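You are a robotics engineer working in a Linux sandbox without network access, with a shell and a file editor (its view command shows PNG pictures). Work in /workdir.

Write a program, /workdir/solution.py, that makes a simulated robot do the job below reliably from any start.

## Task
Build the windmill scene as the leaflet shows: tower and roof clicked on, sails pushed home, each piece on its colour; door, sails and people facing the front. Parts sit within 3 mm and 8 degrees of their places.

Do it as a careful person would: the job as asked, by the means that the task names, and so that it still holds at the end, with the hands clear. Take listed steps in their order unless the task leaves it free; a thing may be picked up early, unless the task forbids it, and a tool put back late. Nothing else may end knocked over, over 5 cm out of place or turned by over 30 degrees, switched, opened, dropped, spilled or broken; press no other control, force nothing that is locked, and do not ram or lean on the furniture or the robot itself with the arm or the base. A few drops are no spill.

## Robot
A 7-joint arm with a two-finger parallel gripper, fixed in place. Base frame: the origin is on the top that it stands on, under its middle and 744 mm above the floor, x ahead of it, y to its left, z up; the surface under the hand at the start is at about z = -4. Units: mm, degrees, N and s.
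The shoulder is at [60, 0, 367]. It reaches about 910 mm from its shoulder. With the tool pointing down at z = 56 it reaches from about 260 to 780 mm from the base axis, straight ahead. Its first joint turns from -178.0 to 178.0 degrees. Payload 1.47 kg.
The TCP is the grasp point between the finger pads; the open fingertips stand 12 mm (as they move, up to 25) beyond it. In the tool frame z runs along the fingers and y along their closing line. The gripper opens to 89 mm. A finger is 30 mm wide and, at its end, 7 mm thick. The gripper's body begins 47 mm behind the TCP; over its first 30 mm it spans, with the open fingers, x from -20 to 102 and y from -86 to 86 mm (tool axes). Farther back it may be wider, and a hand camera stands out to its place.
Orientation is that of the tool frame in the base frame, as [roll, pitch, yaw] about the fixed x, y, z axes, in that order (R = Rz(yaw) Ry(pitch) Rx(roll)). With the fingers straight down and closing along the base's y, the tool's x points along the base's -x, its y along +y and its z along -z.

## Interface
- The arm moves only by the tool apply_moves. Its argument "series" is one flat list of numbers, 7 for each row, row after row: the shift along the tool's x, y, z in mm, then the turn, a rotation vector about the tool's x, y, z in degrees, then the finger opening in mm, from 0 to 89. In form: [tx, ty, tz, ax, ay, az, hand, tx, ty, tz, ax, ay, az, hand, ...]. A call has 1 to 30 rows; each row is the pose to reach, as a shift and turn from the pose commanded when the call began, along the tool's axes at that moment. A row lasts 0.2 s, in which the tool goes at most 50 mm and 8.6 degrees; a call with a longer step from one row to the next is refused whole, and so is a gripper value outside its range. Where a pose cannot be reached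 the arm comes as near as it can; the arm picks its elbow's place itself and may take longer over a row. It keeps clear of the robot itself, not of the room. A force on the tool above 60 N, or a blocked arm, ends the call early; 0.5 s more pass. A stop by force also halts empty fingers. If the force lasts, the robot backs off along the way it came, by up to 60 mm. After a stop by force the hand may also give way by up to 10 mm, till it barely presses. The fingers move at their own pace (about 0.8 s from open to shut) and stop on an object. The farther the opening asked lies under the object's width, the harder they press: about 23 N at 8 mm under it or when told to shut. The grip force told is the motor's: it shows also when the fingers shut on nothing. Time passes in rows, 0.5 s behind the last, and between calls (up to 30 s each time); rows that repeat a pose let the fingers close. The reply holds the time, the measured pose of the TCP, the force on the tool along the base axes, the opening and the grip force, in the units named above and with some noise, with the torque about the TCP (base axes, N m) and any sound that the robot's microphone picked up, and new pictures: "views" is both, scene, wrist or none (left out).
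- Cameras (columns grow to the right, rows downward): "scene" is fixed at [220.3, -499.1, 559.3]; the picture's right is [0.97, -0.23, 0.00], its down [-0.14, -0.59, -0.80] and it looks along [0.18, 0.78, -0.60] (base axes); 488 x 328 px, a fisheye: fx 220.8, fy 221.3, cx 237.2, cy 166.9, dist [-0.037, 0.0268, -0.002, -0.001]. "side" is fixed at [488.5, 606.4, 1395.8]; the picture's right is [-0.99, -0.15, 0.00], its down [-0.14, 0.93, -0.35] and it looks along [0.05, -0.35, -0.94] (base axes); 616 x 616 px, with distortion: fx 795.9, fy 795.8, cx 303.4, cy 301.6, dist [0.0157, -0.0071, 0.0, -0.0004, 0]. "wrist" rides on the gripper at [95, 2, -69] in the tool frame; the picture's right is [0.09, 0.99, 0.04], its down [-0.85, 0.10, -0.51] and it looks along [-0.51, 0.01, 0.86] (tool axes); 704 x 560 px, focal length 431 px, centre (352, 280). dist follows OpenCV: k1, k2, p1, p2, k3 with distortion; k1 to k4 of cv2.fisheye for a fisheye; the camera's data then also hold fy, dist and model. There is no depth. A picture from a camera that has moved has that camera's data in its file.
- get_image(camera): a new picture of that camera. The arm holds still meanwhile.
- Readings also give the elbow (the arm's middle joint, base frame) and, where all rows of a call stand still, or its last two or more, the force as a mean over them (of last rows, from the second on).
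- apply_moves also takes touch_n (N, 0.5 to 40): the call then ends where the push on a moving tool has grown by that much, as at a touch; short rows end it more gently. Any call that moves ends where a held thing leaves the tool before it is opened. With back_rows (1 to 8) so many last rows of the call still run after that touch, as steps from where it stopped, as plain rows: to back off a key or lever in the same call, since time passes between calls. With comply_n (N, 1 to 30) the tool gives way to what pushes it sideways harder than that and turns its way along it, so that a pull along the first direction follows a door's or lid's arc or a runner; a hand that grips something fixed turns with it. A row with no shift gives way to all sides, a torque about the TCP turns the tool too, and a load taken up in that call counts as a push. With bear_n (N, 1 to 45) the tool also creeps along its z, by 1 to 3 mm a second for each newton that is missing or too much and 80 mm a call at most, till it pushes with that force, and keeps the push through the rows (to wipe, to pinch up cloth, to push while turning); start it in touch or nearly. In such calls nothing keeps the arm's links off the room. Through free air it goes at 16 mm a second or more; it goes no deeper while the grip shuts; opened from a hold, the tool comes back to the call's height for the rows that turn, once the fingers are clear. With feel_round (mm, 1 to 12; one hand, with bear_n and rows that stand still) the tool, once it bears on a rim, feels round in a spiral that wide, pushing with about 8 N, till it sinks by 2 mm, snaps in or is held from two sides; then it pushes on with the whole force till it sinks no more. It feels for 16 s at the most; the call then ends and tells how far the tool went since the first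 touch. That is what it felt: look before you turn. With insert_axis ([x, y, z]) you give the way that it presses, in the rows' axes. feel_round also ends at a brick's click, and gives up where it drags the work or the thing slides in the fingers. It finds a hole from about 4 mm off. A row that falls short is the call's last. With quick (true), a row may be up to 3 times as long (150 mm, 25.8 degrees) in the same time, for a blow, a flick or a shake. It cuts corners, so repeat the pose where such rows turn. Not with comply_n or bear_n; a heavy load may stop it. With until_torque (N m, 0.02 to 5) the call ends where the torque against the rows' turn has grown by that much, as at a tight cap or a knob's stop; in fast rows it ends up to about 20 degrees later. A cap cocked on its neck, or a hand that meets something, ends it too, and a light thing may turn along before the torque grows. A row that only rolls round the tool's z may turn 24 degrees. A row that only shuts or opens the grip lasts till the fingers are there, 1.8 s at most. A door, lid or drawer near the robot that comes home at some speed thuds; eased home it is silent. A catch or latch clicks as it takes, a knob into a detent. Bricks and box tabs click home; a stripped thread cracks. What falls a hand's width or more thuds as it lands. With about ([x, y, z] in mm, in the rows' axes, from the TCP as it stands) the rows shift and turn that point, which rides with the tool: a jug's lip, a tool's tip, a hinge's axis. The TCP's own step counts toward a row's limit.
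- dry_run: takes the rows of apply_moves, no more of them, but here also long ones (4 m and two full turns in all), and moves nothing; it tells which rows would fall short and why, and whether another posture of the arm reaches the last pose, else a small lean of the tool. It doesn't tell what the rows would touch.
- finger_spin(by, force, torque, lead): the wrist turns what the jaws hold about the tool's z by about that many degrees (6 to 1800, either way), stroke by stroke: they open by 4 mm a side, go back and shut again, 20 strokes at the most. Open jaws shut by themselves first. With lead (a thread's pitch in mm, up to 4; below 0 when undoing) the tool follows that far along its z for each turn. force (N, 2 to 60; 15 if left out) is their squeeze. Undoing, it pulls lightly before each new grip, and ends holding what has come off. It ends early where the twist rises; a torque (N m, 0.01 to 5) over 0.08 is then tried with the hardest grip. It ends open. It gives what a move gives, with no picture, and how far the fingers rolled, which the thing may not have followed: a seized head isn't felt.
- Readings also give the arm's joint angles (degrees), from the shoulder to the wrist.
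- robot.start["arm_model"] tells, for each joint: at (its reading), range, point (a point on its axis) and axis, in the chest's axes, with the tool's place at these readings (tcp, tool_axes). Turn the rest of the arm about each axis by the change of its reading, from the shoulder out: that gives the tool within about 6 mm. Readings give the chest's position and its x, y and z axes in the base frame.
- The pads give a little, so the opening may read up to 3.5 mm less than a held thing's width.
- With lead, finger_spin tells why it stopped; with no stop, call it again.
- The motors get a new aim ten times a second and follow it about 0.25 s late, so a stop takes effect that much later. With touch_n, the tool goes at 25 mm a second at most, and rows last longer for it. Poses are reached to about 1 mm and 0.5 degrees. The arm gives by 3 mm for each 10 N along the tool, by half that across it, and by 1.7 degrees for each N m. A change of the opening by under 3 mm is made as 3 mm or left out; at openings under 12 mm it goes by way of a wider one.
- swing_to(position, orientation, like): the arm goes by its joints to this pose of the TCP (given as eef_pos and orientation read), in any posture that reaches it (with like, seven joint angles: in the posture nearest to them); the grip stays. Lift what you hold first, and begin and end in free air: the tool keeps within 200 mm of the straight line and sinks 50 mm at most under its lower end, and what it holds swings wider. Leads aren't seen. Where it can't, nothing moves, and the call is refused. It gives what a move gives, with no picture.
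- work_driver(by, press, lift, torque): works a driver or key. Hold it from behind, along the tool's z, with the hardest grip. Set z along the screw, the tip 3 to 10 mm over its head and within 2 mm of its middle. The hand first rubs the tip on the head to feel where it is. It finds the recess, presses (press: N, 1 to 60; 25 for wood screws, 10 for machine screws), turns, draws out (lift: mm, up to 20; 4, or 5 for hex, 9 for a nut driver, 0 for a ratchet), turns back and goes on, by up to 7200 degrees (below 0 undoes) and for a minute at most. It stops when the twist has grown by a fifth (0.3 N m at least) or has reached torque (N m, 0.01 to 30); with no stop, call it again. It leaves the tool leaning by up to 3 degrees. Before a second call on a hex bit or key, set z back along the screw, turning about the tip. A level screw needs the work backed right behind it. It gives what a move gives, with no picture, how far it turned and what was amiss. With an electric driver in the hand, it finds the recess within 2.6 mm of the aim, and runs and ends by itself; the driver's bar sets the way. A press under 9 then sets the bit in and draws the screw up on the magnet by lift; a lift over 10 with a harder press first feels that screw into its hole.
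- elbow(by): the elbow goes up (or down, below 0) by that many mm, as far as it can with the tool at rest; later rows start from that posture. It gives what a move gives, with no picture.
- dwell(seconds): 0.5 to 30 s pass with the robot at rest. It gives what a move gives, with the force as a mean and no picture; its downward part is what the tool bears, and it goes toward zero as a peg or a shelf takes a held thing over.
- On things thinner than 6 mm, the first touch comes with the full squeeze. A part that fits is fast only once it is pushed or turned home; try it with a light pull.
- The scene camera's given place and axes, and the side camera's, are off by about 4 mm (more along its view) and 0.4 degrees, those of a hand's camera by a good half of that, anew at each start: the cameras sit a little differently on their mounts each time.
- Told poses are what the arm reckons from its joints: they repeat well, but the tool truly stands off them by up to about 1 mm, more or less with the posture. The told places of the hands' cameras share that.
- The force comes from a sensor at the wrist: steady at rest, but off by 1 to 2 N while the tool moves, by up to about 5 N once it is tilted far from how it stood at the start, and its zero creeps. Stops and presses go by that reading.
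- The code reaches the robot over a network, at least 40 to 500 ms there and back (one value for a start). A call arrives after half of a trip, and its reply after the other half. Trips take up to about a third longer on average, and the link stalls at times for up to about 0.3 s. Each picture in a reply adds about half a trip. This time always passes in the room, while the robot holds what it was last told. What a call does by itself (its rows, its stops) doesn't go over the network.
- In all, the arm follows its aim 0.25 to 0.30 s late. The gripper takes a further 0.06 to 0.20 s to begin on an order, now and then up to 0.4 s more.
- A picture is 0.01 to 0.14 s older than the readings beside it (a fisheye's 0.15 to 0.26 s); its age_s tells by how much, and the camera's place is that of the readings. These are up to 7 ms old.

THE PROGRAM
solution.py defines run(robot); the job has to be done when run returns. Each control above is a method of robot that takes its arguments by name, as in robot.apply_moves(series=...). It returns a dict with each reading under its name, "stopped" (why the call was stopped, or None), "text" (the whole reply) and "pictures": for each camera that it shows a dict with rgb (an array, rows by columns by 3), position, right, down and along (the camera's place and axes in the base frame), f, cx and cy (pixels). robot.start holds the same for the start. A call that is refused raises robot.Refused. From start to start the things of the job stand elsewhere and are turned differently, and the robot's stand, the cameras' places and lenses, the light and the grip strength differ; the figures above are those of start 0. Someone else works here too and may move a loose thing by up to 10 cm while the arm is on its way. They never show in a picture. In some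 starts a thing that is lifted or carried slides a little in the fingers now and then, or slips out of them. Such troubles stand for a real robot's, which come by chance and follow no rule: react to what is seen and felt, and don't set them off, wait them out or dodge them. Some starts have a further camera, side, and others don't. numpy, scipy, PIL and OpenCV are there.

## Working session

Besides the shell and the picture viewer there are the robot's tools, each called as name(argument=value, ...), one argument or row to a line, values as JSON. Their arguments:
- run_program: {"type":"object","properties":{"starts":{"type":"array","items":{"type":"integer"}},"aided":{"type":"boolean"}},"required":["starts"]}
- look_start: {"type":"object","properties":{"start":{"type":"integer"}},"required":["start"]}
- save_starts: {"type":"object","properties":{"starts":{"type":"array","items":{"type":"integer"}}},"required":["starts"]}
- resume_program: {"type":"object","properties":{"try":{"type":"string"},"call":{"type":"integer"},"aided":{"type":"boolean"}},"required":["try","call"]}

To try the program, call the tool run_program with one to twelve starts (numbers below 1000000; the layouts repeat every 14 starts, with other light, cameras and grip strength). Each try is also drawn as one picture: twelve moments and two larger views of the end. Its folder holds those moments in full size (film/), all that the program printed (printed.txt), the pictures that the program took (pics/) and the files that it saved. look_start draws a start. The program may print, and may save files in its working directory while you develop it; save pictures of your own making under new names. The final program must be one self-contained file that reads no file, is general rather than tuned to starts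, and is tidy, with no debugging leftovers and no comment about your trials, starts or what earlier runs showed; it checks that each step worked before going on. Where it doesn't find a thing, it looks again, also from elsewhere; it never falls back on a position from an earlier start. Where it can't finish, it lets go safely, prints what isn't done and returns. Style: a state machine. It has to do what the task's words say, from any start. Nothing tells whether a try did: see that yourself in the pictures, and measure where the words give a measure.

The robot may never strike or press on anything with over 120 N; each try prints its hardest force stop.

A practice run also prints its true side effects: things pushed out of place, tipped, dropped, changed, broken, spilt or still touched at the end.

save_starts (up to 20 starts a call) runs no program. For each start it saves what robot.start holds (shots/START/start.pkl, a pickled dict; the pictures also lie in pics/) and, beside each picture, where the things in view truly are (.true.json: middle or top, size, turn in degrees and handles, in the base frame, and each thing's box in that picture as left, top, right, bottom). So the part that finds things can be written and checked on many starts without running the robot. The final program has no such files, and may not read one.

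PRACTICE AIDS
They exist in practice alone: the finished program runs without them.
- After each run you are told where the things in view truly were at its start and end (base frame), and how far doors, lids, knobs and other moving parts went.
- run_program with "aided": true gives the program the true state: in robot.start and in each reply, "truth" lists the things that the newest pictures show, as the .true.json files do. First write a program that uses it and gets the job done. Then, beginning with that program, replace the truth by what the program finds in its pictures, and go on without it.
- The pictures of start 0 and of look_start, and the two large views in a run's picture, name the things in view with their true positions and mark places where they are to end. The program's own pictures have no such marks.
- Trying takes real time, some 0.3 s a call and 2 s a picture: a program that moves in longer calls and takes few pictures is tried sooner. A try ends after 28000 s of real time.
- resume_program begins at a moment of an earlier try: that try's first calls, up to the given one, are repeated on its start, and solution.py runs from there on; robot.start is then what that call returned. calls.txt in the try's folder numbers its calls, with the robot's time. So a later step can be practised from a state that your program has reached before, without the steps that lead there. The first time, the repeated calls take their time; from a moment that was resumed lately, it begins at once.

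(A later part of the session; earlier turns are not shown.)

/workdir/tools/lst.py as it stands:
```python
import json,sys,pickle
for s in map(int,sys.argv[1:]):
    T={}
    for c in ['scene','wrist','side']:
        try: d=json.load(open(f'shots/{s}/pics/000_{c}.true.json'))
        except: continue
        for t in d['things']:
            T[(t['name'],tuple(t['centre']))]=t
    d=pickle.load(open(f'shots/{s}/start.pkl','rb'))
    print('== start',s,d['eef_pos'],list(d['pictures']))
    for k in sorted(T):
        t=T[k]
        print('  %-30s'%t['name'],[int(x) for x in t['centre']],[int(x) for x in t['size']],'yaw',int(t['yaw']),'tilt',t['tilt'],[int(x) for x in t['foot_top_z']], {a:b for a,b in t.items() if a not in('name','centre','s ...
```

View /workdir/runs/004_start9/film.png

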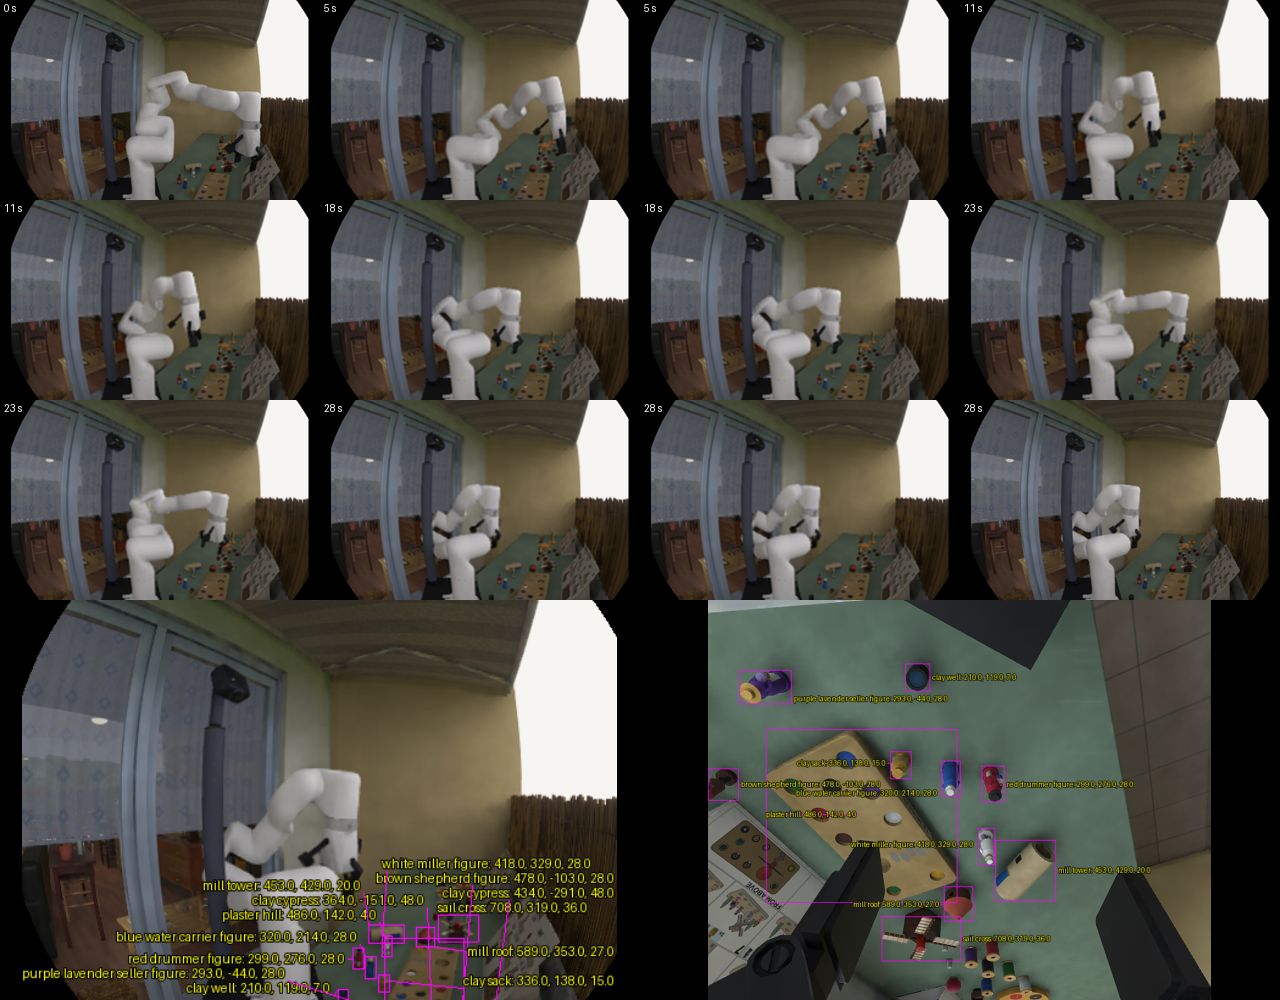

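```bash
cd /workdir && cat > tools/mont.py <<'E'
import sys,cv2,numpy as np
# usage: mont.py out cols scale files...
out,cols,sc=sys.argv[1],int(sys.argv[2]),float(sys.argv[3])
ims=[]
for f in sys.argv[4:]:
    im=cv2.imread(f); im=cv2.resize(im,None,fx=sc,fy=sc,interpolation=cv2.INTER_AREA if sc<1 else cv2.INTER_CUBIC)
    cv2.putText(im,f.split('/')[-1][:-4],(4,16),0,.5,(0,255,255),1); ims.append(im)
h=max(i.shape[0] for i in ims); w=max(i.shape[1] for i in ims)
ims=[cv2.copyMakeBorder(i,0,h-i.shape[0],0,w-i.shape[1],0) for i in ims]
while len(ims)%cols: ims.append(ims[0]*0)
cv2.imwrite(out,np.vstack([np.hstack(ims[i:i+cols]) for i in range(0,len(ims),cols)]))
E
python3 - <<'E'
import cv2
im=cv2.imread('/workdir/runs/004_start9/pics/011_wrist.png')[::-1,::-1]
cv2.imwrite('/workdir/tmp/a.png',cv2.resize(im,None,fx=2,fy=2,interpolation=cv2.INTER_CUBIC))
E
```

```text
(no output)
```

View /workdir/tmp/a.png

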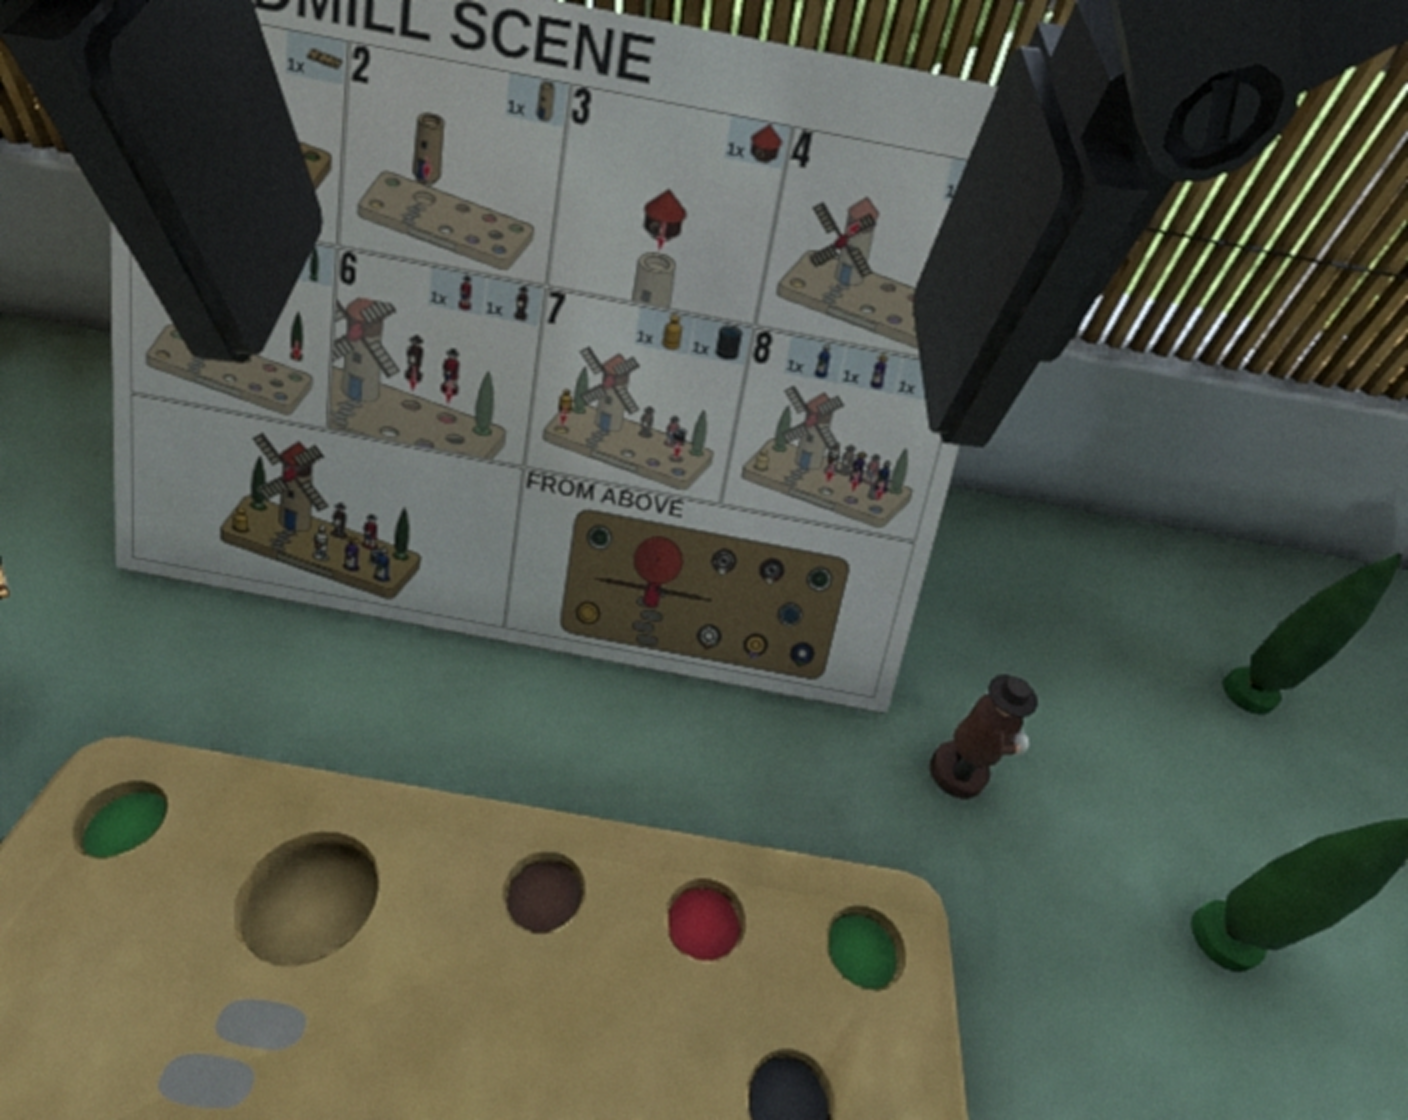

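```bash
cd /workdir && mkdir -p src exp
cat > exp/kin0.py <<'E'
import numpy as np, pickle, time
from scipy.spatial.transform import Rotation as Rot
def unit(v):
    v=np.asarray(v,float); return v/np.linalg.norm(v,axis=-1,keepdims=True)
class Kin:
    def __init__(s,start):
        m=start['arm_model']; s.at=np.radians(m['at']); s.lim=np.radians(m['range'])
        o=np.array(start['chest position'],float)
        s.pt=np.array(m['point'])+o; s.ax=unit(m['axis']); s.tcp=np.array(m['tcp'])+o
        s.R0=Rot.from_euler('xyz',start['orientation'],degrees=True).as_matrix()
        s.K=np.array([np.cross(np.eye(3),a) for a in s.ax])
    def fk(s,q):
        q=np.atleast_2d(q); n=len(q); R=np.tile(np.eye(3),(n,1,1)); t=np.zeros((n,3)); P=[];A=[]
        for i in range(7):
            P.append(R@s.pt[i]+t); A.append(R@s.ax[i])
            d=(q[:,i]-s.at[i])[:,None,None]; Ri=np.eye(3)+np.sin(d)*s.K[i]+(1-np.cos(d))*(s.K[i]@s.K[i])
            R=R@Ri; t=P[-1]-R@s.pt[i]
        return R@s.tcp+t,R@s.R0,np.stack(P,1),np.stack(A,1)
    def ik(s,p,R):
        az=np.arctan2(p[1],p[0]-60); q=np.array([[az,.3,0,2.0,0,.8,0]])
        _,R1,_,A=s.fk(q); q[0,6]=np.arctan2(np.cross(R1[0,:,1],R[:,1])@A[0,6],R1[0,:,1]@R[:,1])
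        for it in range(100):
            p1,R1,P,A=s.fk(q)
            e=np.r_[(p-p1[0])/300,Rot.from_matrix(R@R1[0].T).as_rotvec()]
            J=np.vstack([np.cross(A[0],p1[0]-P[0]).T/300,A[0].T])
            Ji=J.T@np.linalg.inv(J@J.T+1e-4*np.eye(6))
            g=-q[0]*[0,0,.3,0,.3,0,0]
            d=Ji@e+(g-Ji@J@g)*(it<90); d*=min(1,.3/np.abs(d).max())
            q=q+d; q[0,6]=(q[0,6]+np.pi)%(2*np.pi)-np.pi
        ok=np.abs(e).max()<2e-3 and (q[0]>s.lim[:,0]+.05).all() and (q[0]<s.lim[:,1]-.05).all()
        return q[0],ok
CAMP=np.array([95.,2,-69]); CAMA=np.array([-0.51,0.01,0.86])
def toolR(az,tilt):
    a=np.radians(az); e=np.radians(90-tilt)
    z=np.array([np.cos(a)*np.cos(e),np.sin(a)*np.cos(e),-np.sin(e)])
    y=np.array([-np.sin(a),np.cos(a),0]); return np.stack([np.cross(y,z),y,z],1)
def lookpose(target,az,el,dist):
    R=toolR(az,59.3-el)
    return np.array(target)-R@CAMA*dist-R@CAMP,R
class Arm:
    def __init__(s,robot):
        s.r=robot; s.K=Kin(robot.start); s.g=89; s.upd(robot.start); s.p=s.mp; s.R=s.mR; s.pics=[]
    def upd(s,r):
        s.last=r; s.mp=np.array(r['eef_pos'],float); s.mR=Rot.from_euler('xyz',r['orientation'],degrees=True).as_matrix(); s.q=np.radians(r['joint angles'])
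    def swing(s,p,R):
        p=np.array(p,float)
        q,ok=s.K.ik(p,R)
        if not ok: print('no ik',p.round(),np.degrees(q).round()); return False
        q0=s.q; n=int(np.ceil(np.abs(q-q0)[:6].max()/1.0+1e-6))
        for i in range(1,n+1):
            qi=q0+(q-q0)*i/n; pi,Ri,_,_=s.K.fk(qi); t0=s.last['time_s']
            try: r=s.r.swing_to(position=pi[0].tolist(),orientation=Rot.from_matrix(Ri[0]).as_euler('xyz',degrees=True).tolist(),like=np.degrees(qi).tolist())
            except s.r.Refused as e: print('refused',e,p.round(),np.degrees(q).round()); return False
            s.upd(r); s.p=pi[0]; s.R=Ri[0]
            print('swing',np.degrees(qi).round(),'dq',np.degrees(s.q-qi).round(1),'dp',(s.mp-s.p).round(1),'dt %.1f'%(r['time_s']-t0),r['stopped'],r['contact_force'])
        return True
    def go(s,p,R=None,g=None,step=45,hold=0,**kw):
        g=s.g if g is None else g; R=s.R if R is None else R
        p=np.array(p,float)
        d=s.R.T@(p-s.p); rv=Rot.from_matrix(s.R.T@R).as_rotvec(degrees=True)
        n=int(max(1,np.ceil(np.linalg.norm(d)/step),np.ceil(np.linalg.norm(rv)/8)))
        rows=[list(d*(i+1)/n)+list(rv*(i+1)/n)+[g] for i in range(n)]; rows+=rows[-1:]*hold
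        q0=s.q
        s.upd(s.r.apply_moves(series=[float(x) for r in rows for x in r],**kw)); s.p=p; s.R=R; s.g=g
        r=s.last
        print('go',p.round(1),'dp',(s.mp-p).round(1),'dq',np.degrees(s.q-q0).round(),'F',r['contact_force'],'w',r['grip_width'],r['gripper_force'],{k:v for k,v in r.items() if k not in('text','time_s','eef_pos','orientation','contact_force','moment','grip_width','gripper_force','joint angles','elbow','chest position','chest axes','pictures','truth',"joints allow a turn about the tool's z of") and v is not None})
        if r['stopped']: s.p=s.mp; s.R=s.mR
        return r
    def pic(s,tag,cam='wrist'):
        r=s.r.get_image(camera=cam); d=dict(r['pictures'][cam]); d.update(tag=tag,cam=cam,p=s.mp,R=s.mR,q=s.q,truth=r.get('truth'),w=s.last['grip_width']); s.pics.append(d); return d
    def save(s): pickle.dump(s.pics,open('pics.pkl','wb'))
def find(robot,w): return [t for t in robot.start['truth'] if w in t['name']][0]
E
cat > exp/e1.py <<'E'
def run(robot):
    import os; print(os.getcwd(),os.cpu_count())
    A=Arm(robot)
    def hop(p,R):
        if not A.K.ik(np.array(p,float),R)[1]: print('skip'); return False
        if A.p[2]<200: A.go([*A.p[:2],210])
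        if not A.swing([p[0],p[1],max(p[2],210)],R): return False
        if p[2]<210: A.go(p)
        return True
    h=find(robot,'hill')['centre']
    for az,el,d in [(141,85,400),(51,85,400),(-129,85,400),(-39,60,380),(141,60,380),(80,50,350),(-129,50,350),(-39,35,330)]:
        if hop(*lookpose(h,az,el,d)): A.pic('hill')
    c=find(robot,'roof')['centre']
    for az,el,d in [(56,25,170),(146,20,170),(-34,25,170),(-124,60,170),(100,40,170)]:
        if hop(*lookpose(np.add(c,[0,0,15]),az,el,d)): A.pic('roof')
    c=find(robot,'sail')['centre']
    for az,el,d in [(-150,88,230),(-20,30,200),(60,45,200),(-90,60,200),(150,70,210),(-41,18,220)]:
        if hop(*lookpose(np.add(c,[0,0,15]),az,el,d)): A.pic('sail')
    c=find(robot,'tower')['centre']
    for az,el,d in [(-95,88,230),(85,35,220),(-95,25,200),(-5,30,200),(175,45,220)]:
        if hop(*lookpose(np.add(c,[0,0,15]),az,el,d)): A.pic('tower')
    A.go([*A.p[:2],250])
    A.save()
E
cat exp/kin0.py exp/e1.py > solution.py
```

```text
(no output)
```

run_program(
  starts=[9],
  aided=true,
)

```text
start 9: the program ran to its end; ended at 111 s after 75 calls; force stops 0; side effects: none; picture: runs/005_start9/film.png
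truly, at the start (base frame, mm): plaster hill middle [486.0, 142.0, 4.0], turned -129.0 degrees; sail cross middle [708.0, 319.0, 36.0], turned -131.0 degrees; clay cypress middle [364.0, -151.0, 48.0], turned -115.0 degrees; clay cypress middle [434.0, -291.0, 48.0], turned -123.0 degrees; brown shepherd figure middle [478.0, -103.0, 28.0], turned -54.0 degrees; red drummer figure middle [299.0, 276.0, 28.0], turned -119.0 degrees; clay well middle [210.0, 119.0, 7.0], turned 48.0 degrees; clay sack middle [336.0, 138.0, 15.0], turned 158.0 degrees; white miller figure middle [418.0, 329.0, 28.0], turned 94.0 degrees; purple lavender seller figure middle [293.0, -44.0, 28.0], turned -81.0 degrees; blue water carrier figure middle [320.0, 214.0, 28.0], turned 130.0 degrees; mill tower middle [453.0, 429.0, 20.0], turned 175.0 degrees; mill roof middle [589.0, 353.0, 27.0], turned -34.0 degrees; leaflet middle [714.0, 3.0, 115.0], turned -130.0 degrees
truly, at the end (base frame, mm): plaster hill middle [486.0, 142.0, 4.0], turned -129.0 degrees; sail cross middle [708.0, 319.0, 36.0], turned -131.0 degrees; clay cypress middle [364.0, -151.0, 48.0], turned -115.0 degrees; clay cypress middle [434.0, -291.0, 48.0], turned -123.0 degrees; brown shepherd figure middle [478.0, -103.0, 28.0], turned -54.0 degrees; red drummer figure middle [299.0, 276.0, 28.0], turned -119.0 degrees; clay well middle [210.0, 119.0, 7.0], turned 48.0 degrees; clay sack middle [336.0, 138.0, 15.0], turned 158.0 degrees; white miller figure middle [418.0, 329.0, 28.0], turned 94.0 degrees; purple lavender seller figure middle [293.0, -44.0, 28.0], turned -81.0 degrees; blue water carrier figure middle [320.0, 214.0, 28.0], turned 130.0 degrees; mill tower middle [453.0, 429.0, 20.0], turned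 175.0 degrees; mill roof middle [589.0, 353.0, 27.0], turned -34.0 degrees; sail holder middle [708.0, 319.0, 15.0], turned -121.0 degrees; red cotton reel middle [743.0, 524.0, 12.0], turned -141.0 degrees; steel thimble middle [792.0, 411.0, 3.0], turned -117.0 degrees
0.4 -1.4] dq [ 0. -5. -1. -1. -0.  7.  1.] F [0.8, 0.0, 0.3] w 88.8 0.1 {}
no ik [704. 325. 210.] [ 26.  72.   1.  24.   0.  85. -63.]
swing [32. 56. -5. 53. -5. 65. 62.] dq [-0.5  0.3  1.  -0.6 -0.9  0.5  0.2] dp [-0.   0.2  0. ] dt 2.4 None [0.5, -0.2, 0.7]
go [702.4 327.  162.9] dp [ 0.1 -0.1  0.5] dq [ 0.  3. -0.  3. -0. -6.  1.] F [0.3, -0.3, 0.8] w 88.8 0.1 {}
go [702.4 327.  210. ] dp [0.1 0.1 0.8] dq [ 0. -3.  0. -3.  0.  5. -1.] F [0.1, -0.3, 0.4] w 88.8 0.0 {}
swing [ 60.  52. -24.  73. -27.  58. -80.] dq [-1.3 -0.5  2.2  0.1 -2.   0.4  0.8] dp [-0.2  0.   0. ] dt 3.6 None [0.5, -0.1, 0.5]
go [635.6 376.4 129.9] dp [-0.1 -0.7 -0. ] dq [-1.  8.  1. -1. -1. -6.  5.] F [0.7, 0.1, 0.3] w 88.8 0.1 {}
go [635.6 376.4 210. ] dp [ 0.2  0.2 -0.1] dq [ 0. -8.  1.  0. -0.  6. -4.] F [0.7, 0.1, 0.7] w 88.8 0.0 {}
swing [ 40.  33.  -1. 100.   5.  41. -79.] dq [ 1.   0.  -1.2 -0.2  1.   0.3 -0.9] dp [-0.3  0.6  0.3] dt 2.4 None [0.3, -0.2, 0.3]
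swing [ 23.  15.  20. 127.  40.  23. -79.] dq [ 0.4 -0.  -0.4  0.1  1.   0.1 -0.8] dp [-0.1  0.1 -0.2] dt 1.5 None [1.0, 0.4, 0.3]
go [445.  387.2 158.7] dp [-0.   0.2 -0.2] dq [-1.  8.  3. -0.  4. -7. -6.] F [0.4, 0.7, 0.4] w 88.8 0.1 {}
go [445.  387.2 210. ] dp [-0.1  0.2 -0.3] dq [ 1. -8. -3.  0. -5.  7.  7.] F [0.8, 0.5, 0.3] w 88.8 0.0 {}
swing [ 26.  14.  14. 127.  33.  26. 106.] dq [ 0.4  0.  -0.3 -0.   0.7  0.1 -0.8] dp [-0.1  0.4 -0.1] dt 4.5 None [0.7, 0.6, 0.2]
go [451.5 363.7 137.5] dp [-0.  -0.2 -0.4] dq [ -2.  10.   3.  -0.   7. -10.  -9.] F [0.7, 0.5, 0.3] w 88.8 0.1 {}
skip
go [451.5 363.7 210. ] dp [-0.  -0.7 -0.1] dq [  3. -11.  -4.   0.  -7.  10.   9.] F [0.8, 0.8, 0.6] w 88.8 0.1 {}
swing [ 51.  16.  -2. 124.  -3.  31.  10.] dq [-0.5 -0.   0.6  0.1 -0.5 -0.1  0.3] dp [0.1 0.2 0.2] dt 2.7 None [0.8, 0.1, 0.6]
swing [ 75.  18. -17. 121. -39.  35. -85.] dq [-2.8 -0.1  3.  -0.3 -1.1  0.7  0.7] dp [ 0.   0.4 -0.8] dt 2.7 None [1.5, 0.2, 1.1]
go [396.4 429.9 121.4] dp [-0.1  0.3 -0.1] dq [  0.  12.  -2.  -1.  -7. -10.  10.] F [1.6, 0.0, 1.1] w 88.8 0.2 {}
go [396.4 429.9 210. ] dp [-0.6 -0.2 -0.2] dq [ -2. -12.   4.   1.   6.  10. -10.] F [1.0, -0.3, 1.1] w 88.8 0.0 {}
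swing [37. 43.  5. 73.  7. 74. 44.] dq [ 0.9  0.2 -1.2 -0.6  0.7  0.5 -0.3] dp [-0.   0.3 -0. ] dt 3.4 None [-0.6, 0.2, -0.2]
go [499.5 429.1 147.2] dp [0.3 0.4 0.4] dq [ 0.  5.  0.  3.  0. -7. -1.] F [-0.8, 0.6, 0.0] w 88.8 0.1 {}
go [499.5 429.1 250. ] dp [-0.1  0.2  0.3] dq [-0. -7.  0. -6. -0. 12.  2.] F [-0.1, 0.7, -0.2] w 88.8 0.1 {}
```

```bash
cd /workdir; ls runs/*5_start9; head -50 runs/*5_start9/printed.txt | cut -c1-200
```

```text
calls.txt
film
film.png
pics
pics.pkl
printed.txt
solution.py
/workdir/runs/005_start9 2
swing [-62. -39.  49. 131.  23.  69. 112.] dq [ 1.3  1.  -0.8  0.1 -1.1 -0.4  0.8] dp [0.3 0.1 0.4] dt 1.8 None [0.2, -0.2, 0.1]
swing [-19. -24.  28. 133.  -4.  59. 101.] dq [ 0.1  0.  -0.1  0.1 -0.1 -0.1 -0.1] dp [-0.3  0.3 -0.7] dt 1.6 None [0.3, -0.3, 0.3]
swing [ 25.  -9.   6. 135. -32.  48.  90.] dq [-1.8  0.1  1.7 -0.1  0.3  0.1 -0.2] dp [-0.3  0.2 -0.4] dt 1.7 None [0.6, -0.3, 0.2]
swing [ 27.  20.  -3.  94. -10.  89. 156.] dq [-0.1  0.2  0.2 -0.3  0.   0.3  0.1] dp [-0.3  0.1 -0.2] dt 2.3 None [-1.5, 0.4, -0.5]
swing [ 26. -18. -13. 147.  22.  32. -55.] dq [ 0.4 -0.1 -0.5  0.1 -0.  -0.1 -0.3] dp [ 0.  -0.4 -0.4] dt 5.1 None [1.4, 0.0, 0.4]
swing [  29.   -8.   -0.  137.    1.   51. -112.] dq [ 1.5 -0.2 -1.6  0.2 -0.1 -0.1 -0.3] dp [-0.3  0.1 -0.1] dt 2.2 None [0.0, 0.0, 0.0]
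swing [ 10.  11.  -0. 114.  -1.  54.  49.] dq [ 2.4  0.1 -2.5 -0.2  0.5  0.2 -0.3] dp [ 0.3 -0.3 -0.2] dt 4.1 None [-0.2, 0.1, 0.0]
swing [  0.  -3.  -1. 140.  14.  42.  89.] dq [ 7.4 -0.1 -7.5  0.  -0.4 -0.1  0.3] dp [-0.3 -0.5 -0.1] dt 1.8 None [1.2, 0.5, 0.3]
swing [ 28.  28.  -2.  95.  -3.  65. -22.] dq [-2.3 -0.1  2.7  0.3 -1.3 -0.2  0.7] dp [ 0.   0.5 -0.2] dt 3.2 None [-0.5, 0.1, -0.2]
swing [ 45.  -5.   4. 145. -36.  44. -66.] dq [-3.6 -0.2  3.5  0.2  0.5 -0.4 -0.8] dp [0.1 0.1 0.4] dt 2.0 None [0.6, -0.1, 0.2]
go [362.1 235.6 169.6] dp [-0.8 -0.2 -0.7] dq [-1.  7. -0.  1. -6. -5.  7.] F [0.7, -0.3, 0.5] w 88.8 0.1 {}
go [362.1 235.6 210. ] dp [-0.6 -0.2  0. ] dq [ 0. -7.  1. -1.  7.  5. -7.] F [0.8, -0.3, 0.4] w 88.8 0.1 {}
swing [ -7.  27.  39. 124.  11.   5. 138.] dq [ 2.4 -0.8 -1.9 -0.2  4.9  0.4 -3.6] dp [-0.3 -0.3 -0.5] dt 4.7 None [1.3, 0.6, 0.5]
go [571.6 320.5 110.5] dp [ 0.4 -0.   0. ] dq [  4.  16.  -4.  -2.  -1. -12.  -5.] F [1.5, 0.5, 0.6] w 88.8 0.1 {}
skip
go [571.6 320.5 210. ] dp [-0.1 -0.   0.1] dq [ -5. -15.   4.   2.  -1.  12.   7.] F [1.4, 0.6, 0.7] w 88.8 0.0 {}
swing [ 30.  31.   8. 110.  -8.  26.  28.] dq [ 0.1  0.  -0.1  0.  -0.1 -0.   0.1] dp [ 0.1 -0.4 -0.3] dt 3.0 None [0.7, -0.1, 0.3]
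swing [ 64.  35. -22.  97. -30.  48. -80.] dq [-1.9 -0.6  2.5  0.  -1.8  0.6  0.8] dp [-0.6 -0.   0.3] dt 2.9 None [0.9, -0.2, 0.7]
go [556.5 370.4 110.5] dp [ 0.9 -0.   1.3] dq [-1. 11.  1. -1. -2. -9.  7.] F [0.9, -0.2, 1.0] w 88.8 0.0 {}
go [556.5 370.4 210. ] dp [-0.4 -0.   0.2] dq [  1. -11.  -1.   1.   2.   9.  -7.] F [0.9, -0.2, 0.5] w 88.8 0.1 {}
swing [ 33.  36.   0.  86.   0.  57. -22.] dq [-0.3  0.1  0.4 -0.  -0.3 -0.1  0.5] dp [ 0.3  0.5 -0.6] dt 2.0 None [0.0, 0.1, -0.1]
go [580.8 347.4 119.1] dp [0.3 0.7 0.9] dq [ -0.   8.   0.   2.  -0. -10.   0.] F [0.1, -0.5, 0.4] w 88.8 0.1 {}
go [580.8 347.4 210. ] dp [-0.4 -0.  -0.1] dq [-0. -8.  0. -2. -0. 10.  0.] F [0.3, 0.2, 0.2] w 88.8 0.2 {}
swing [17. 35. 12. 92. 16. 49. 97.] dq [ 1.  -0.1 -1.2 -0.1  0.7  0.2 -0.5] dp [-0.2  0.1  0.2] dt 3.2 None [0.4, 0.3, 0.0]
go [595.7 336.2 117.6] dp [ 0.1  0.2 -0.4] dq [  0.   9.   0.   1.   1. -10.  -4.] F [0.1, 0.3, 0.2] w 88.8 0.2 {}
go [595.7 336.2 210. ] dp [ 0.1 -0.4  0. ] dq [ 0. -9. -1. -1. -1. 10.  3.] F [0.4, 0.1, 0.1] w 88.8 0.1 {}
swing [ 23.  33.   3. 104.   2.  15.  -6.] dq [-0.6 -0.   0.6  0.3 -0.7 -0.4  0.4] dp [-0.1  0.   0.1] dt 2.8 None [1.7, 0.3, 1.0]
go [669.2 301.6 174.7] dp [ 1.  -0.4  1.5] dq [-0.  4.  0.  0. -0. -4. -0.] F [2.0, 0.0, 1.4] w 88.8 0.1 {}
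go [669.2 301.6 210. ] dp [0.2 0.1 1. ] dq [ 0. -4.  0. -0.  0.  4.  0.] F [1.7, -0.4, 1.2] w 88.8 0.0 {}
swing [  50.   40.  -20.   91.  -20.   37. -109.] dq [ 0.2  0.  -0.3  0.2  0.4 -0.2 -0.6] dp [ 0.4 -0.6 -0.4] dt 2.9 None [1.0, -0.5, 0.8]
go [653.5 334.6 137.4] dp [0.7 0.3 0.8] dq [-1.  8.  0. -0. -1. -7.  4.] F [1.1, -0.3, 1.0] w 88.8 0.1 {}
go [653.5 334.6 210. ] dp [ 0.5 -0.1  0. ] dq [ 1. -7. -1.  0.  2.  7. -5.] F [1.2, -0.4, 0.9] w 88.8 0.0 {}
swing [ 18.  44.   6.  77.   6.  48. 138.] dq [ 1.   0.1 -1.5 -0.3  1.2  0.4 -0.7] dp [ 0.1  0.4 -0.1] dt 5.7 None [0.7, 0.2, 0.6]
go [695.4 289.1 149.1] dp [0.4 0.  0.1] dq [ 0.  5. -0.  1.  1. -7. -1.] F [0.6, 0.1, 0.6] w 88.8 0.2 {}
go [695.4 289.1 210. ] dp [-0.6  0.4 -1.4] dq [ 0. -5. -1. -1. -0.  7.  1.] F [0.8, 0.0, 0.3] w 88.8 0.1 {}
no ik [704. 325. 210.] [ 26.  72.   1.  24.   0.  85. -63.]
swing [32. 56. -5. 53. -5. 65. 62.] dq [-0.5  0.3  1.  -0.6 -0.9  0.5  0.2] dp [-0.   0.2  0. ] dt 2.4 None [0.5, -0.2, 0.7]
go [702.4 327.  162.9] dp [ 0.1 -0.1  0.5] dq [ 0.  3. -0.  3. -0. -6.  1.] F [0.3, -0.3, 0.8] w 88.8 0.1 {}
go [702.4 327.  210. ] dp [0.1 0.1 0.8] dq [ 0. -3.  0. -3.  0.  5. -1.] F [0.1, -0.3, 0.4] w 88.8 0.0 {}
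swing [ 60.  52. -24.  73. -27.  58. -80.] dq [-1.3 -0.5  2.2  0.1 -2.   0.4  0.8] dp [-0.2  0.   0. ] dt 3.6 None [0.5, -0.1, 0.5]
go [635.6 376.4 129.9] dp [-0.1 -0.7 -0. ] dq [-1.  8.  1. -1. -1. -6.  5.] F [0.7, 0.1, 0.3] w 88.8 0.1 {}
go [635.6 376.4 210. ] dp [ 0.2  0.2 -0.1] dq [ 0. -8.  1.  0. -0.  6. -4.] F [0.7, 0.1, 0.7] w 88.8 0.0 {}
swing [ 40.  33.  -1. 100.   5.  41. -79.] dq [ 1.   0.  -1.2 -0.2  1.   0.3 -0.9] dp [-0.3  0.6  0.3] dt 2.4 None [0.3, -0.2, 0.3]
swing [ 23.  15.  20. 127.  40.  23. -79.] dq [ 0.4 -0.  -0.4  0.1  1.   0.1 -0.8] dp [-0.1  0.1 -0.2] dt 1.5 None [1.0, 0.4, 0.3]
go [445.  387.2 158.7] dp [-0.   0.2 -0.2] dq [-1.  8.  3. -0.  4. -7. -6.] F [0.4, 0.7, 0.4] w 88.8 0.1 {}
go [445.  387.2 210. ] dp [-0.1  0.2 -0.3] dq [ 1. -8. -3.  0. -5.  7.  7.] F [0.8, 0.5, 0.3] w 88.8 0.0 {}
swing [ 26.  14.  14. 127.  33.  26. 106.] dq [ 0.4  0.  -0.3 -0.   0.7  0.1 -0.8] dp [-0.1  0.4 -0.1] dt 4.5 None [0.7, 0.6, 0.2]
go [451.5 363.7 137.5] dp [-0.  -0.2 -0.4] dq [ -2.  10.   3.  -0.   7. -10.  -9.] F [0.7, 0.5, 0.3] w 88.8 0.1 {}
skip
```

```bash
cd /workdir && cat > tools/crops.py <<'E'
import sys,pickle,cv2,numpy as np
# crops.py pkl out tag half scale cols
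P=pickle.load(open(sys.argv[1],'rb')); tags=sys.argv[3].split(','); h=int(sys.argv[4]); sc=float(sys.argv[5]); cols=int(sys.argv[6])
ims=[]
for i,p in enumerate(P):
    if p['tag'] in tags:
        im=p['rgb'][::-1,::-1,::-1]; H,W=im.shape[:2]
        im=im[max(0,H//2-h):H//2+h,max(0,W//2-h):W//2+h]
        im=(255*(im/255.)**0.7).astype(np.uint8)
        im=cv2.resize(im,None,fx=sc,fy=sc,interpolation=cv2.INTER_CUBIC); cv2.putText(im,f'{i} {p["tag"]}',(4,16),0,.5,(0,255,255),1); ims.append(im)
while len(ims)%cols: ims.append(ims[0]*0)
cv2.imwrite(sys.argv[2],np.vstack([np.hstack(ims[i:i+cols]) for i in range(0,len(ims),cols)]))
E
python3 tools/crops.py runs/005_start9/pics.pkl tmp/a.png roof,tower 190 1.15 4;python3 tools/crops.py runs/005_start9/pics.pkl tmp/b.png sail 200 1.3 3
```

```text
(no output)
```

View /workdir/tmp/a.png

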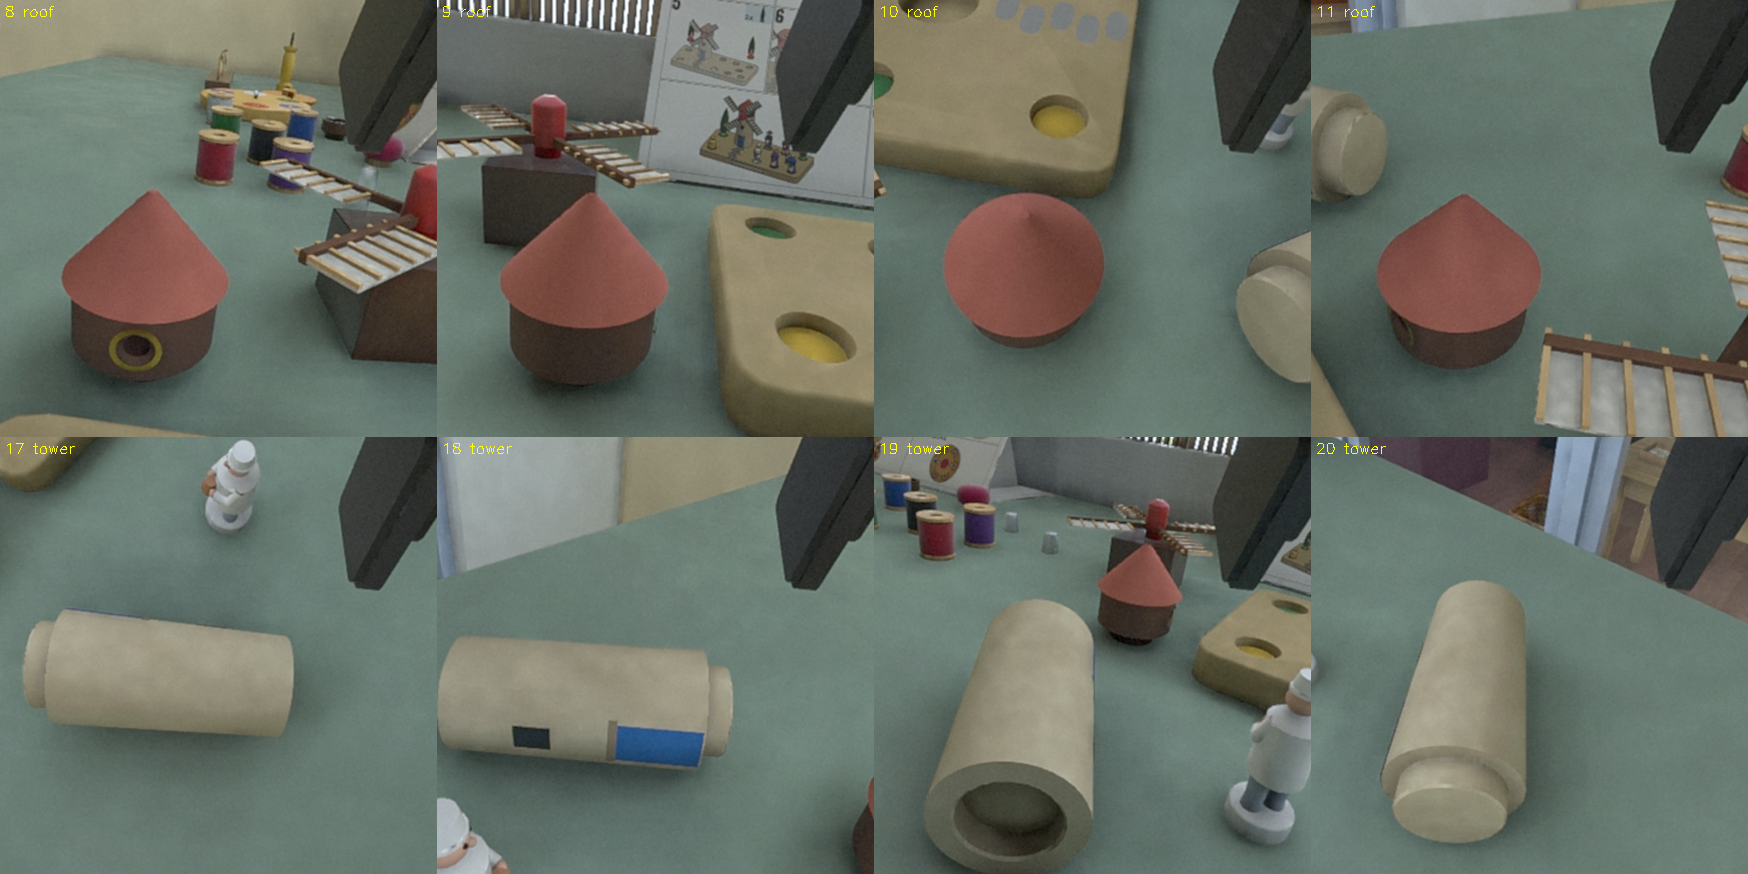

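View /workdir/tmp/b.png

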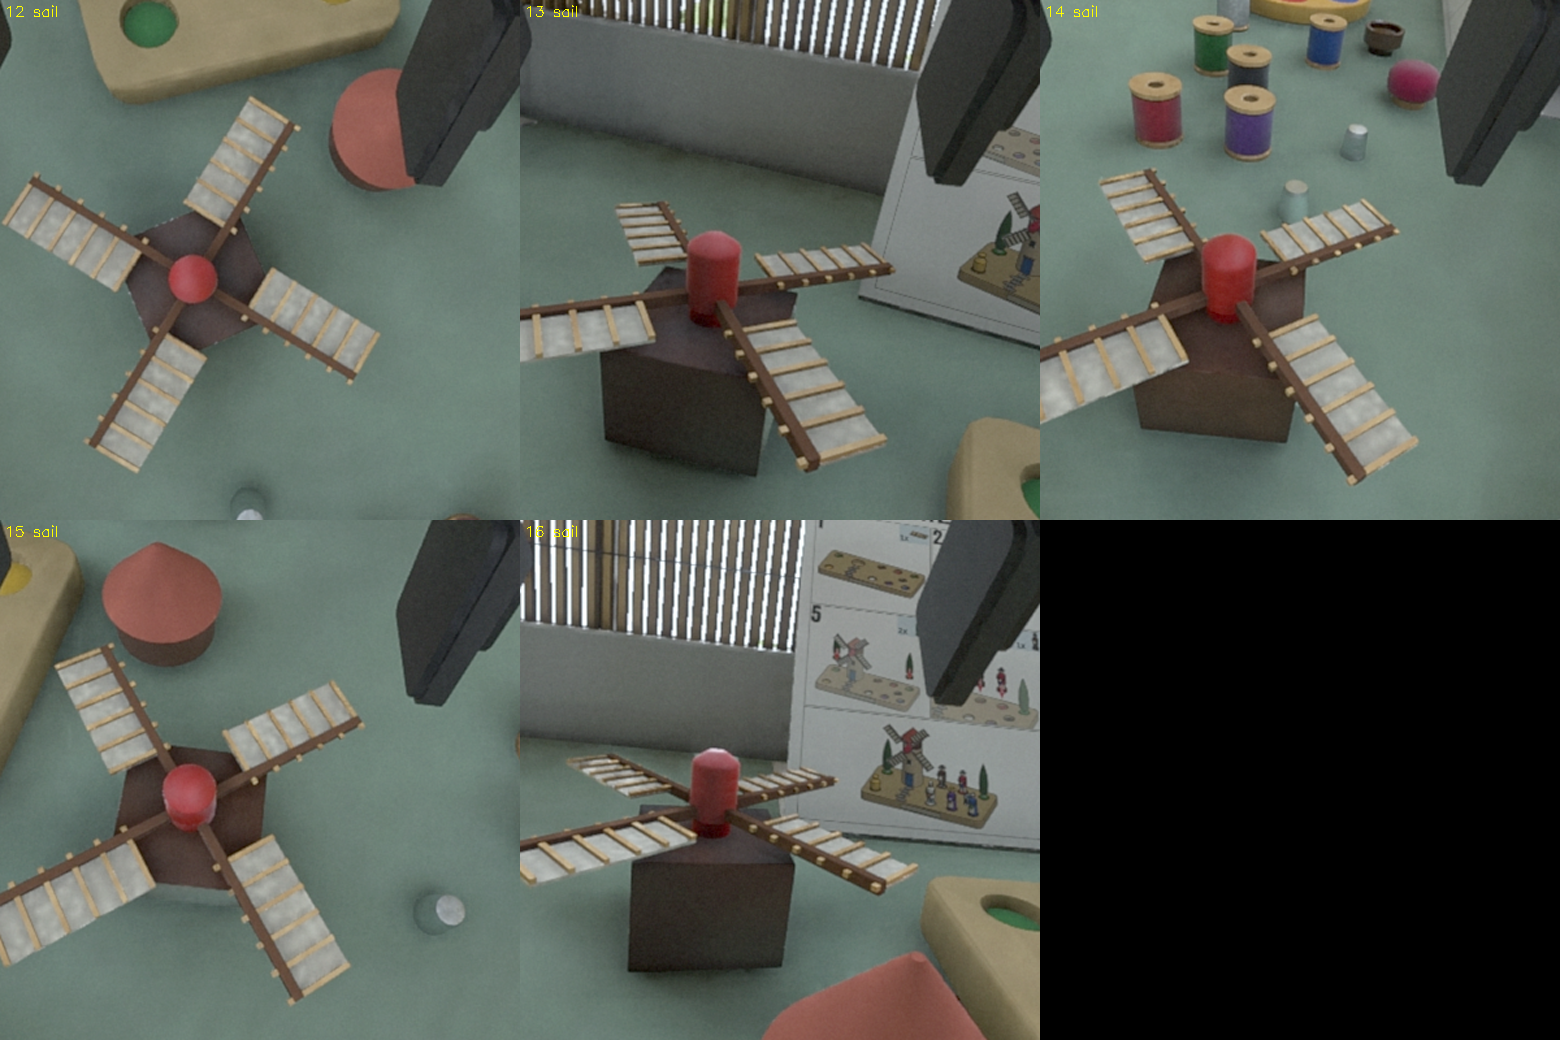

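```bash
cd /workdir && cat > exp/e2.py <<'E'
import sys
def rough_clear(p,R,truth):
    pts=[[x,y,z] for x in(-15,0,15) for y in(-55,-44,44,55) for z in(12,-10,-30)]+[[x,y,z] for x in(-20,20) for y in(-86,-60,-30,0,30,60,86) for z in(-47,-77)]+[[x,y,z] for x in(80,100,125) for y in(-25,0,25) for z in(-55,-80,-110)]+[[x,y,z] for x in(-90,-45,45) for y in(-45,0,45) for z in(-100,-150,-200,-280)]
    W=np.array(pts)@R.T+p
    if W[:,2].min()<25: return False
    for t in truth:
        c=np.array(t['centre']); a=np.radians(t['yaw']); d=W-c
        l=np.abs(np.c_[d[:,0]*np.cos(a)+d[:,1]*np.sin(a),-d[:,0]*np.sin(a)+d[:,1]*np.cos(a)])
        sz=np.array(t['size'][:2])/2 if t['tilt']<10 else np.array([70,70])
        if ((l<sz+14).all(1)&(W[:,2]<t['foot_top_z'][1]+12)).any(): return False
    return True
def run(robot):
    sys.stdout=open('log.txt','w')
    A=Arm(robot)
    def hop(p,R):
        if not A.K.ik(np.array(p,float),R)[1] or not all(rough_clear(p+[0,0,z],R,robot.start['truth']) for z in (0,30,60)): print('skip'); return False
        if A.p[2]<200: A.go([*A.p[:2],220])
        if not A.swing([p[0],p[1],max(p[2],220)],R): return False
        if p[2]<220: A.go(p)
        return True
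    if abs(robot.start['eef_pos'][0]-359.6)<1:
        c=robot.start['pictures']['side']
        z=-c['right']; 
        A.swing([450,300,500],toolR(180,0))
        for roll in (0,90,180,270):
            x=Rot.from_rotvec(z*np.radians(roll)).apply(c['down']); R=np.stack([x,np.cross(z,x),z],1)
            R=Rot.from_matrix(R).as_matrix()
            if A.swing(c['position']+640*c['along']+130*z,R):
                for g in (89,60,30,0) if roll in(90,270) else (89,):
                    A.go(A.p,g=g,hold=4); A.pic('grip','side'); A.pic('fing')
                A.go(A.p,g=89,hold=4)
        A.swing([450,300,500],toolR(180,0))
        for t,az in [([130,0,50],180),([100,130,50],-120),([100,-130,50],120),([-50,130,50],-90)]:
            if hop(*lookpose(t,az,45,430)): A.pic('box')
        A.pic('side','side')
    else:
        for n in ('white','blue','red dr','purple la','brown','sack','well','cypress'):
            t=find(robot,n); k=0
            for az in ((90,135,180,225,270,315,0,45) if 'figure' in t['name'] else (0,90,180,270)):
                for el,d in ((25,135),(32,135),(40,145),(40,170)):
                    if hop(*lookpose(np.add(t['centre'],[0,0,12]),t['yaw']+az,el,d)): A.pic(n.split()[0]); k+=1; break
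                if k>=2 and 'figure' not in t['name']: break
    A.save(); sys.stdout.flush()
E
cat exp/kin0.py exp/e2.py > solution.py
```

```text
(no output)
```

run_program(
  starts=[0,9],
  aided=true,
)

```text
start 0: the program ran to its end; ended at 74 s after 57 calls; force stops 0; side effects: none; picture: runs/006_start0/film.png
truly, at the start (base frame, mm): plaster hill middle [598.0, 98.0, 9.0], turned -137.0 degrees; sail cross middle [844.0, 283.0, 44.0], turned 41.0 degrees; clay cypress middle [428.0, -306.0, 57.0], turned -134.0 degrees; clay cypress middle [387.0, -175.0, 57.0], turned -144.0 degrees; brown shepherd figure middle [601.0, -93.0, 35.0], turned 136.0 degrees; red drummer figure middle [171.0, -75.0, 35.0], turned -166.0 degrees; clay well middle [402.0, 190.0, 13.0], turned 133.0 degrees; clay sack middle [432.0, -157.0, 21.0], turned 162.0 degrees; white miller figure middle [444.0, -77.0, 35.0], turned -90.0 degrees; purple lavender seller figure middle [504.0, 199.0, 35.0], turned 127.0 degrees; blue water carrier figure middle [450.0, 278.0, 35.0], turned 103.0 degrees; mill tower middle [573.0, 319.0, 27.0], turned -135.0 degrees; mill roof middle [507.0, 424.0, 34.0], turned 27.0 degrees
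truly, at the end (base frame, mm): plaster hill middle [598.0, 98.0, 9.0], turned -137.0 degrees; sail cross middle [844.0, 283.0, 44.0], turned 41.0 degrees; clay cypress middle [428.0, -306.0, 57.0], turned -134.0 degrees; clay cypress middle [387.0, -175.0, 57.0], turned -144.0 degrees; brown shepherd figure middle [601.0, -93.0, 35.0], turned 136.0 degrees; red drummer figure middle [171.0, -75.0, 35.0], turned -166.0 degrees; clay well middle [402.0, 190.0, 13.0], turned 133.0 degrees; clay sack middle [432.0, -157.0, 21.0], turned 162.0 degrees; white miller figure middle [444.0, -77.0, 35.0], turned -90.0 degrees; purple lavender seller figure middle [504.0, 199.0, 35.0], turned 127.0 degrees; blue water carrier figure middle [450.0, 278.0, 35.0], turned 103.0 degrees; mill tower middle [573.0, 319.0, 27.0], turned -135.0 degrees; mill roof middle [507.0, 424.0, 34.0], turned 27.0 degrees

start 9: the program ran to its end; ended at 180 s after 144 calls; force stops 0; side effects: none; picture: runs/006_start9/film.png
truly, at the start (base frame, mm): plaster hill middle [486.0, 142.0, 4.0], turned -129.0 degrees; sail cross middle [708.0, 319.0, 36.0], turned -131.0 degrees; clay cypress middle [364.0, -151.0, 48.0], turned -115.0 degrees; clay cypress middle [434.0, -291.0, 48.0], turned -123.0 degrees; brown shepherd figure middle [478.0, -103.0, 28.0], turned -54.0 degrees; red drummer figure middle [299.0, 276.0, 28.0], turned -119.0 degrees; clay well middle [210.0, 119.0, 7.0], turned 48.0 degrees; clay sack middle [336.0, 138.0, 15.0], turned 158.0 degrees; white miller figure middle [418.0, 329.0, 28.0], turned 94.0 degrees; purple lavender seller figure middle [293.0, -44.0, 28.0], turned -81.0 degrees; blue water carrier figure middle [320.0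, 214.0, 28.0], turned 130.0 degrees; mill tower middle [453.0, 429.0, 20.0], turned 175.0 degrees; mill roof middle [589.0, 353.0, 27.0], turned -34.0 degrees; leaflet middle [714.0, 3.0, 115.0], turned -130.0 degrees
truly, at the end (base frame, mm): plaster hill middle [486.0, 142.0, 4.0], turned -129.0 degrees; sail cross middle [708.0, 319.0, 36.0], turned -131.0 degrees; clay cypress middle [364.0, -151.0, 48.0], turned -115.0 degrees; clay cypress middle [434.0, -291.0, 48.0], turned -123.0 degrees; brown shepherd figure middle [478.0, -103.0, 28.0], turned -54.0 degrees; red drummer figure middle [299.0, 276.0, 28.0], turned -119.0 degrees; clay well middle [210.0, 119.0, 7.0], turned 48.0 degrees; clay sack middle [336.0, 138.0, 15.0], turned 158.0 degrees; white miller figure middle [418.0, 329.0, 28.0], turned 94.0 degrees; purple lavender seller figure middle [293.0, -44.0, 28.0], turned -81.0 degrees; blue water carrier figure middle [320.0, 214.0, 28.0], turned 130.0 degrees; mill tower middle [453.0, 429.0, 20.0], turned 175.0 degrees; mill roof middle [589.0, 353.0, 27.0], turned -34.0 degrees; leaflet middle [714.0, 3.0, 115.0], turned -130.0 degrees
```

```bash
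cd /workdir; ls -d runs/*; grep -hE "refused|no ik|reach" runs/00[67]_*/log.txt | cut -c1-250 | head -20; python3 tools/crops.py $(ls -d runs/*start0|tail -1)/pics.pkl tmp/a.png grip 308 0.7 4;  python3 tools/crops.py $(ls -d runs/*start9|tail -1)/pics.pkl tmp/b.png white,blue,red,purple,brown,sack,well,cypress 150 0.8 8
```

```text
runs/002_start1
runs/004_start9
runs/005_start9
runs/006_start0
runs/006_start9
no ik [287. -44. 220.] [  12. -106.   14.  199.  -13.   64. -129.]
no ik [292. -48. 220.] [  -3.  -77.   11.  191.   -8.   44. -138.]
```

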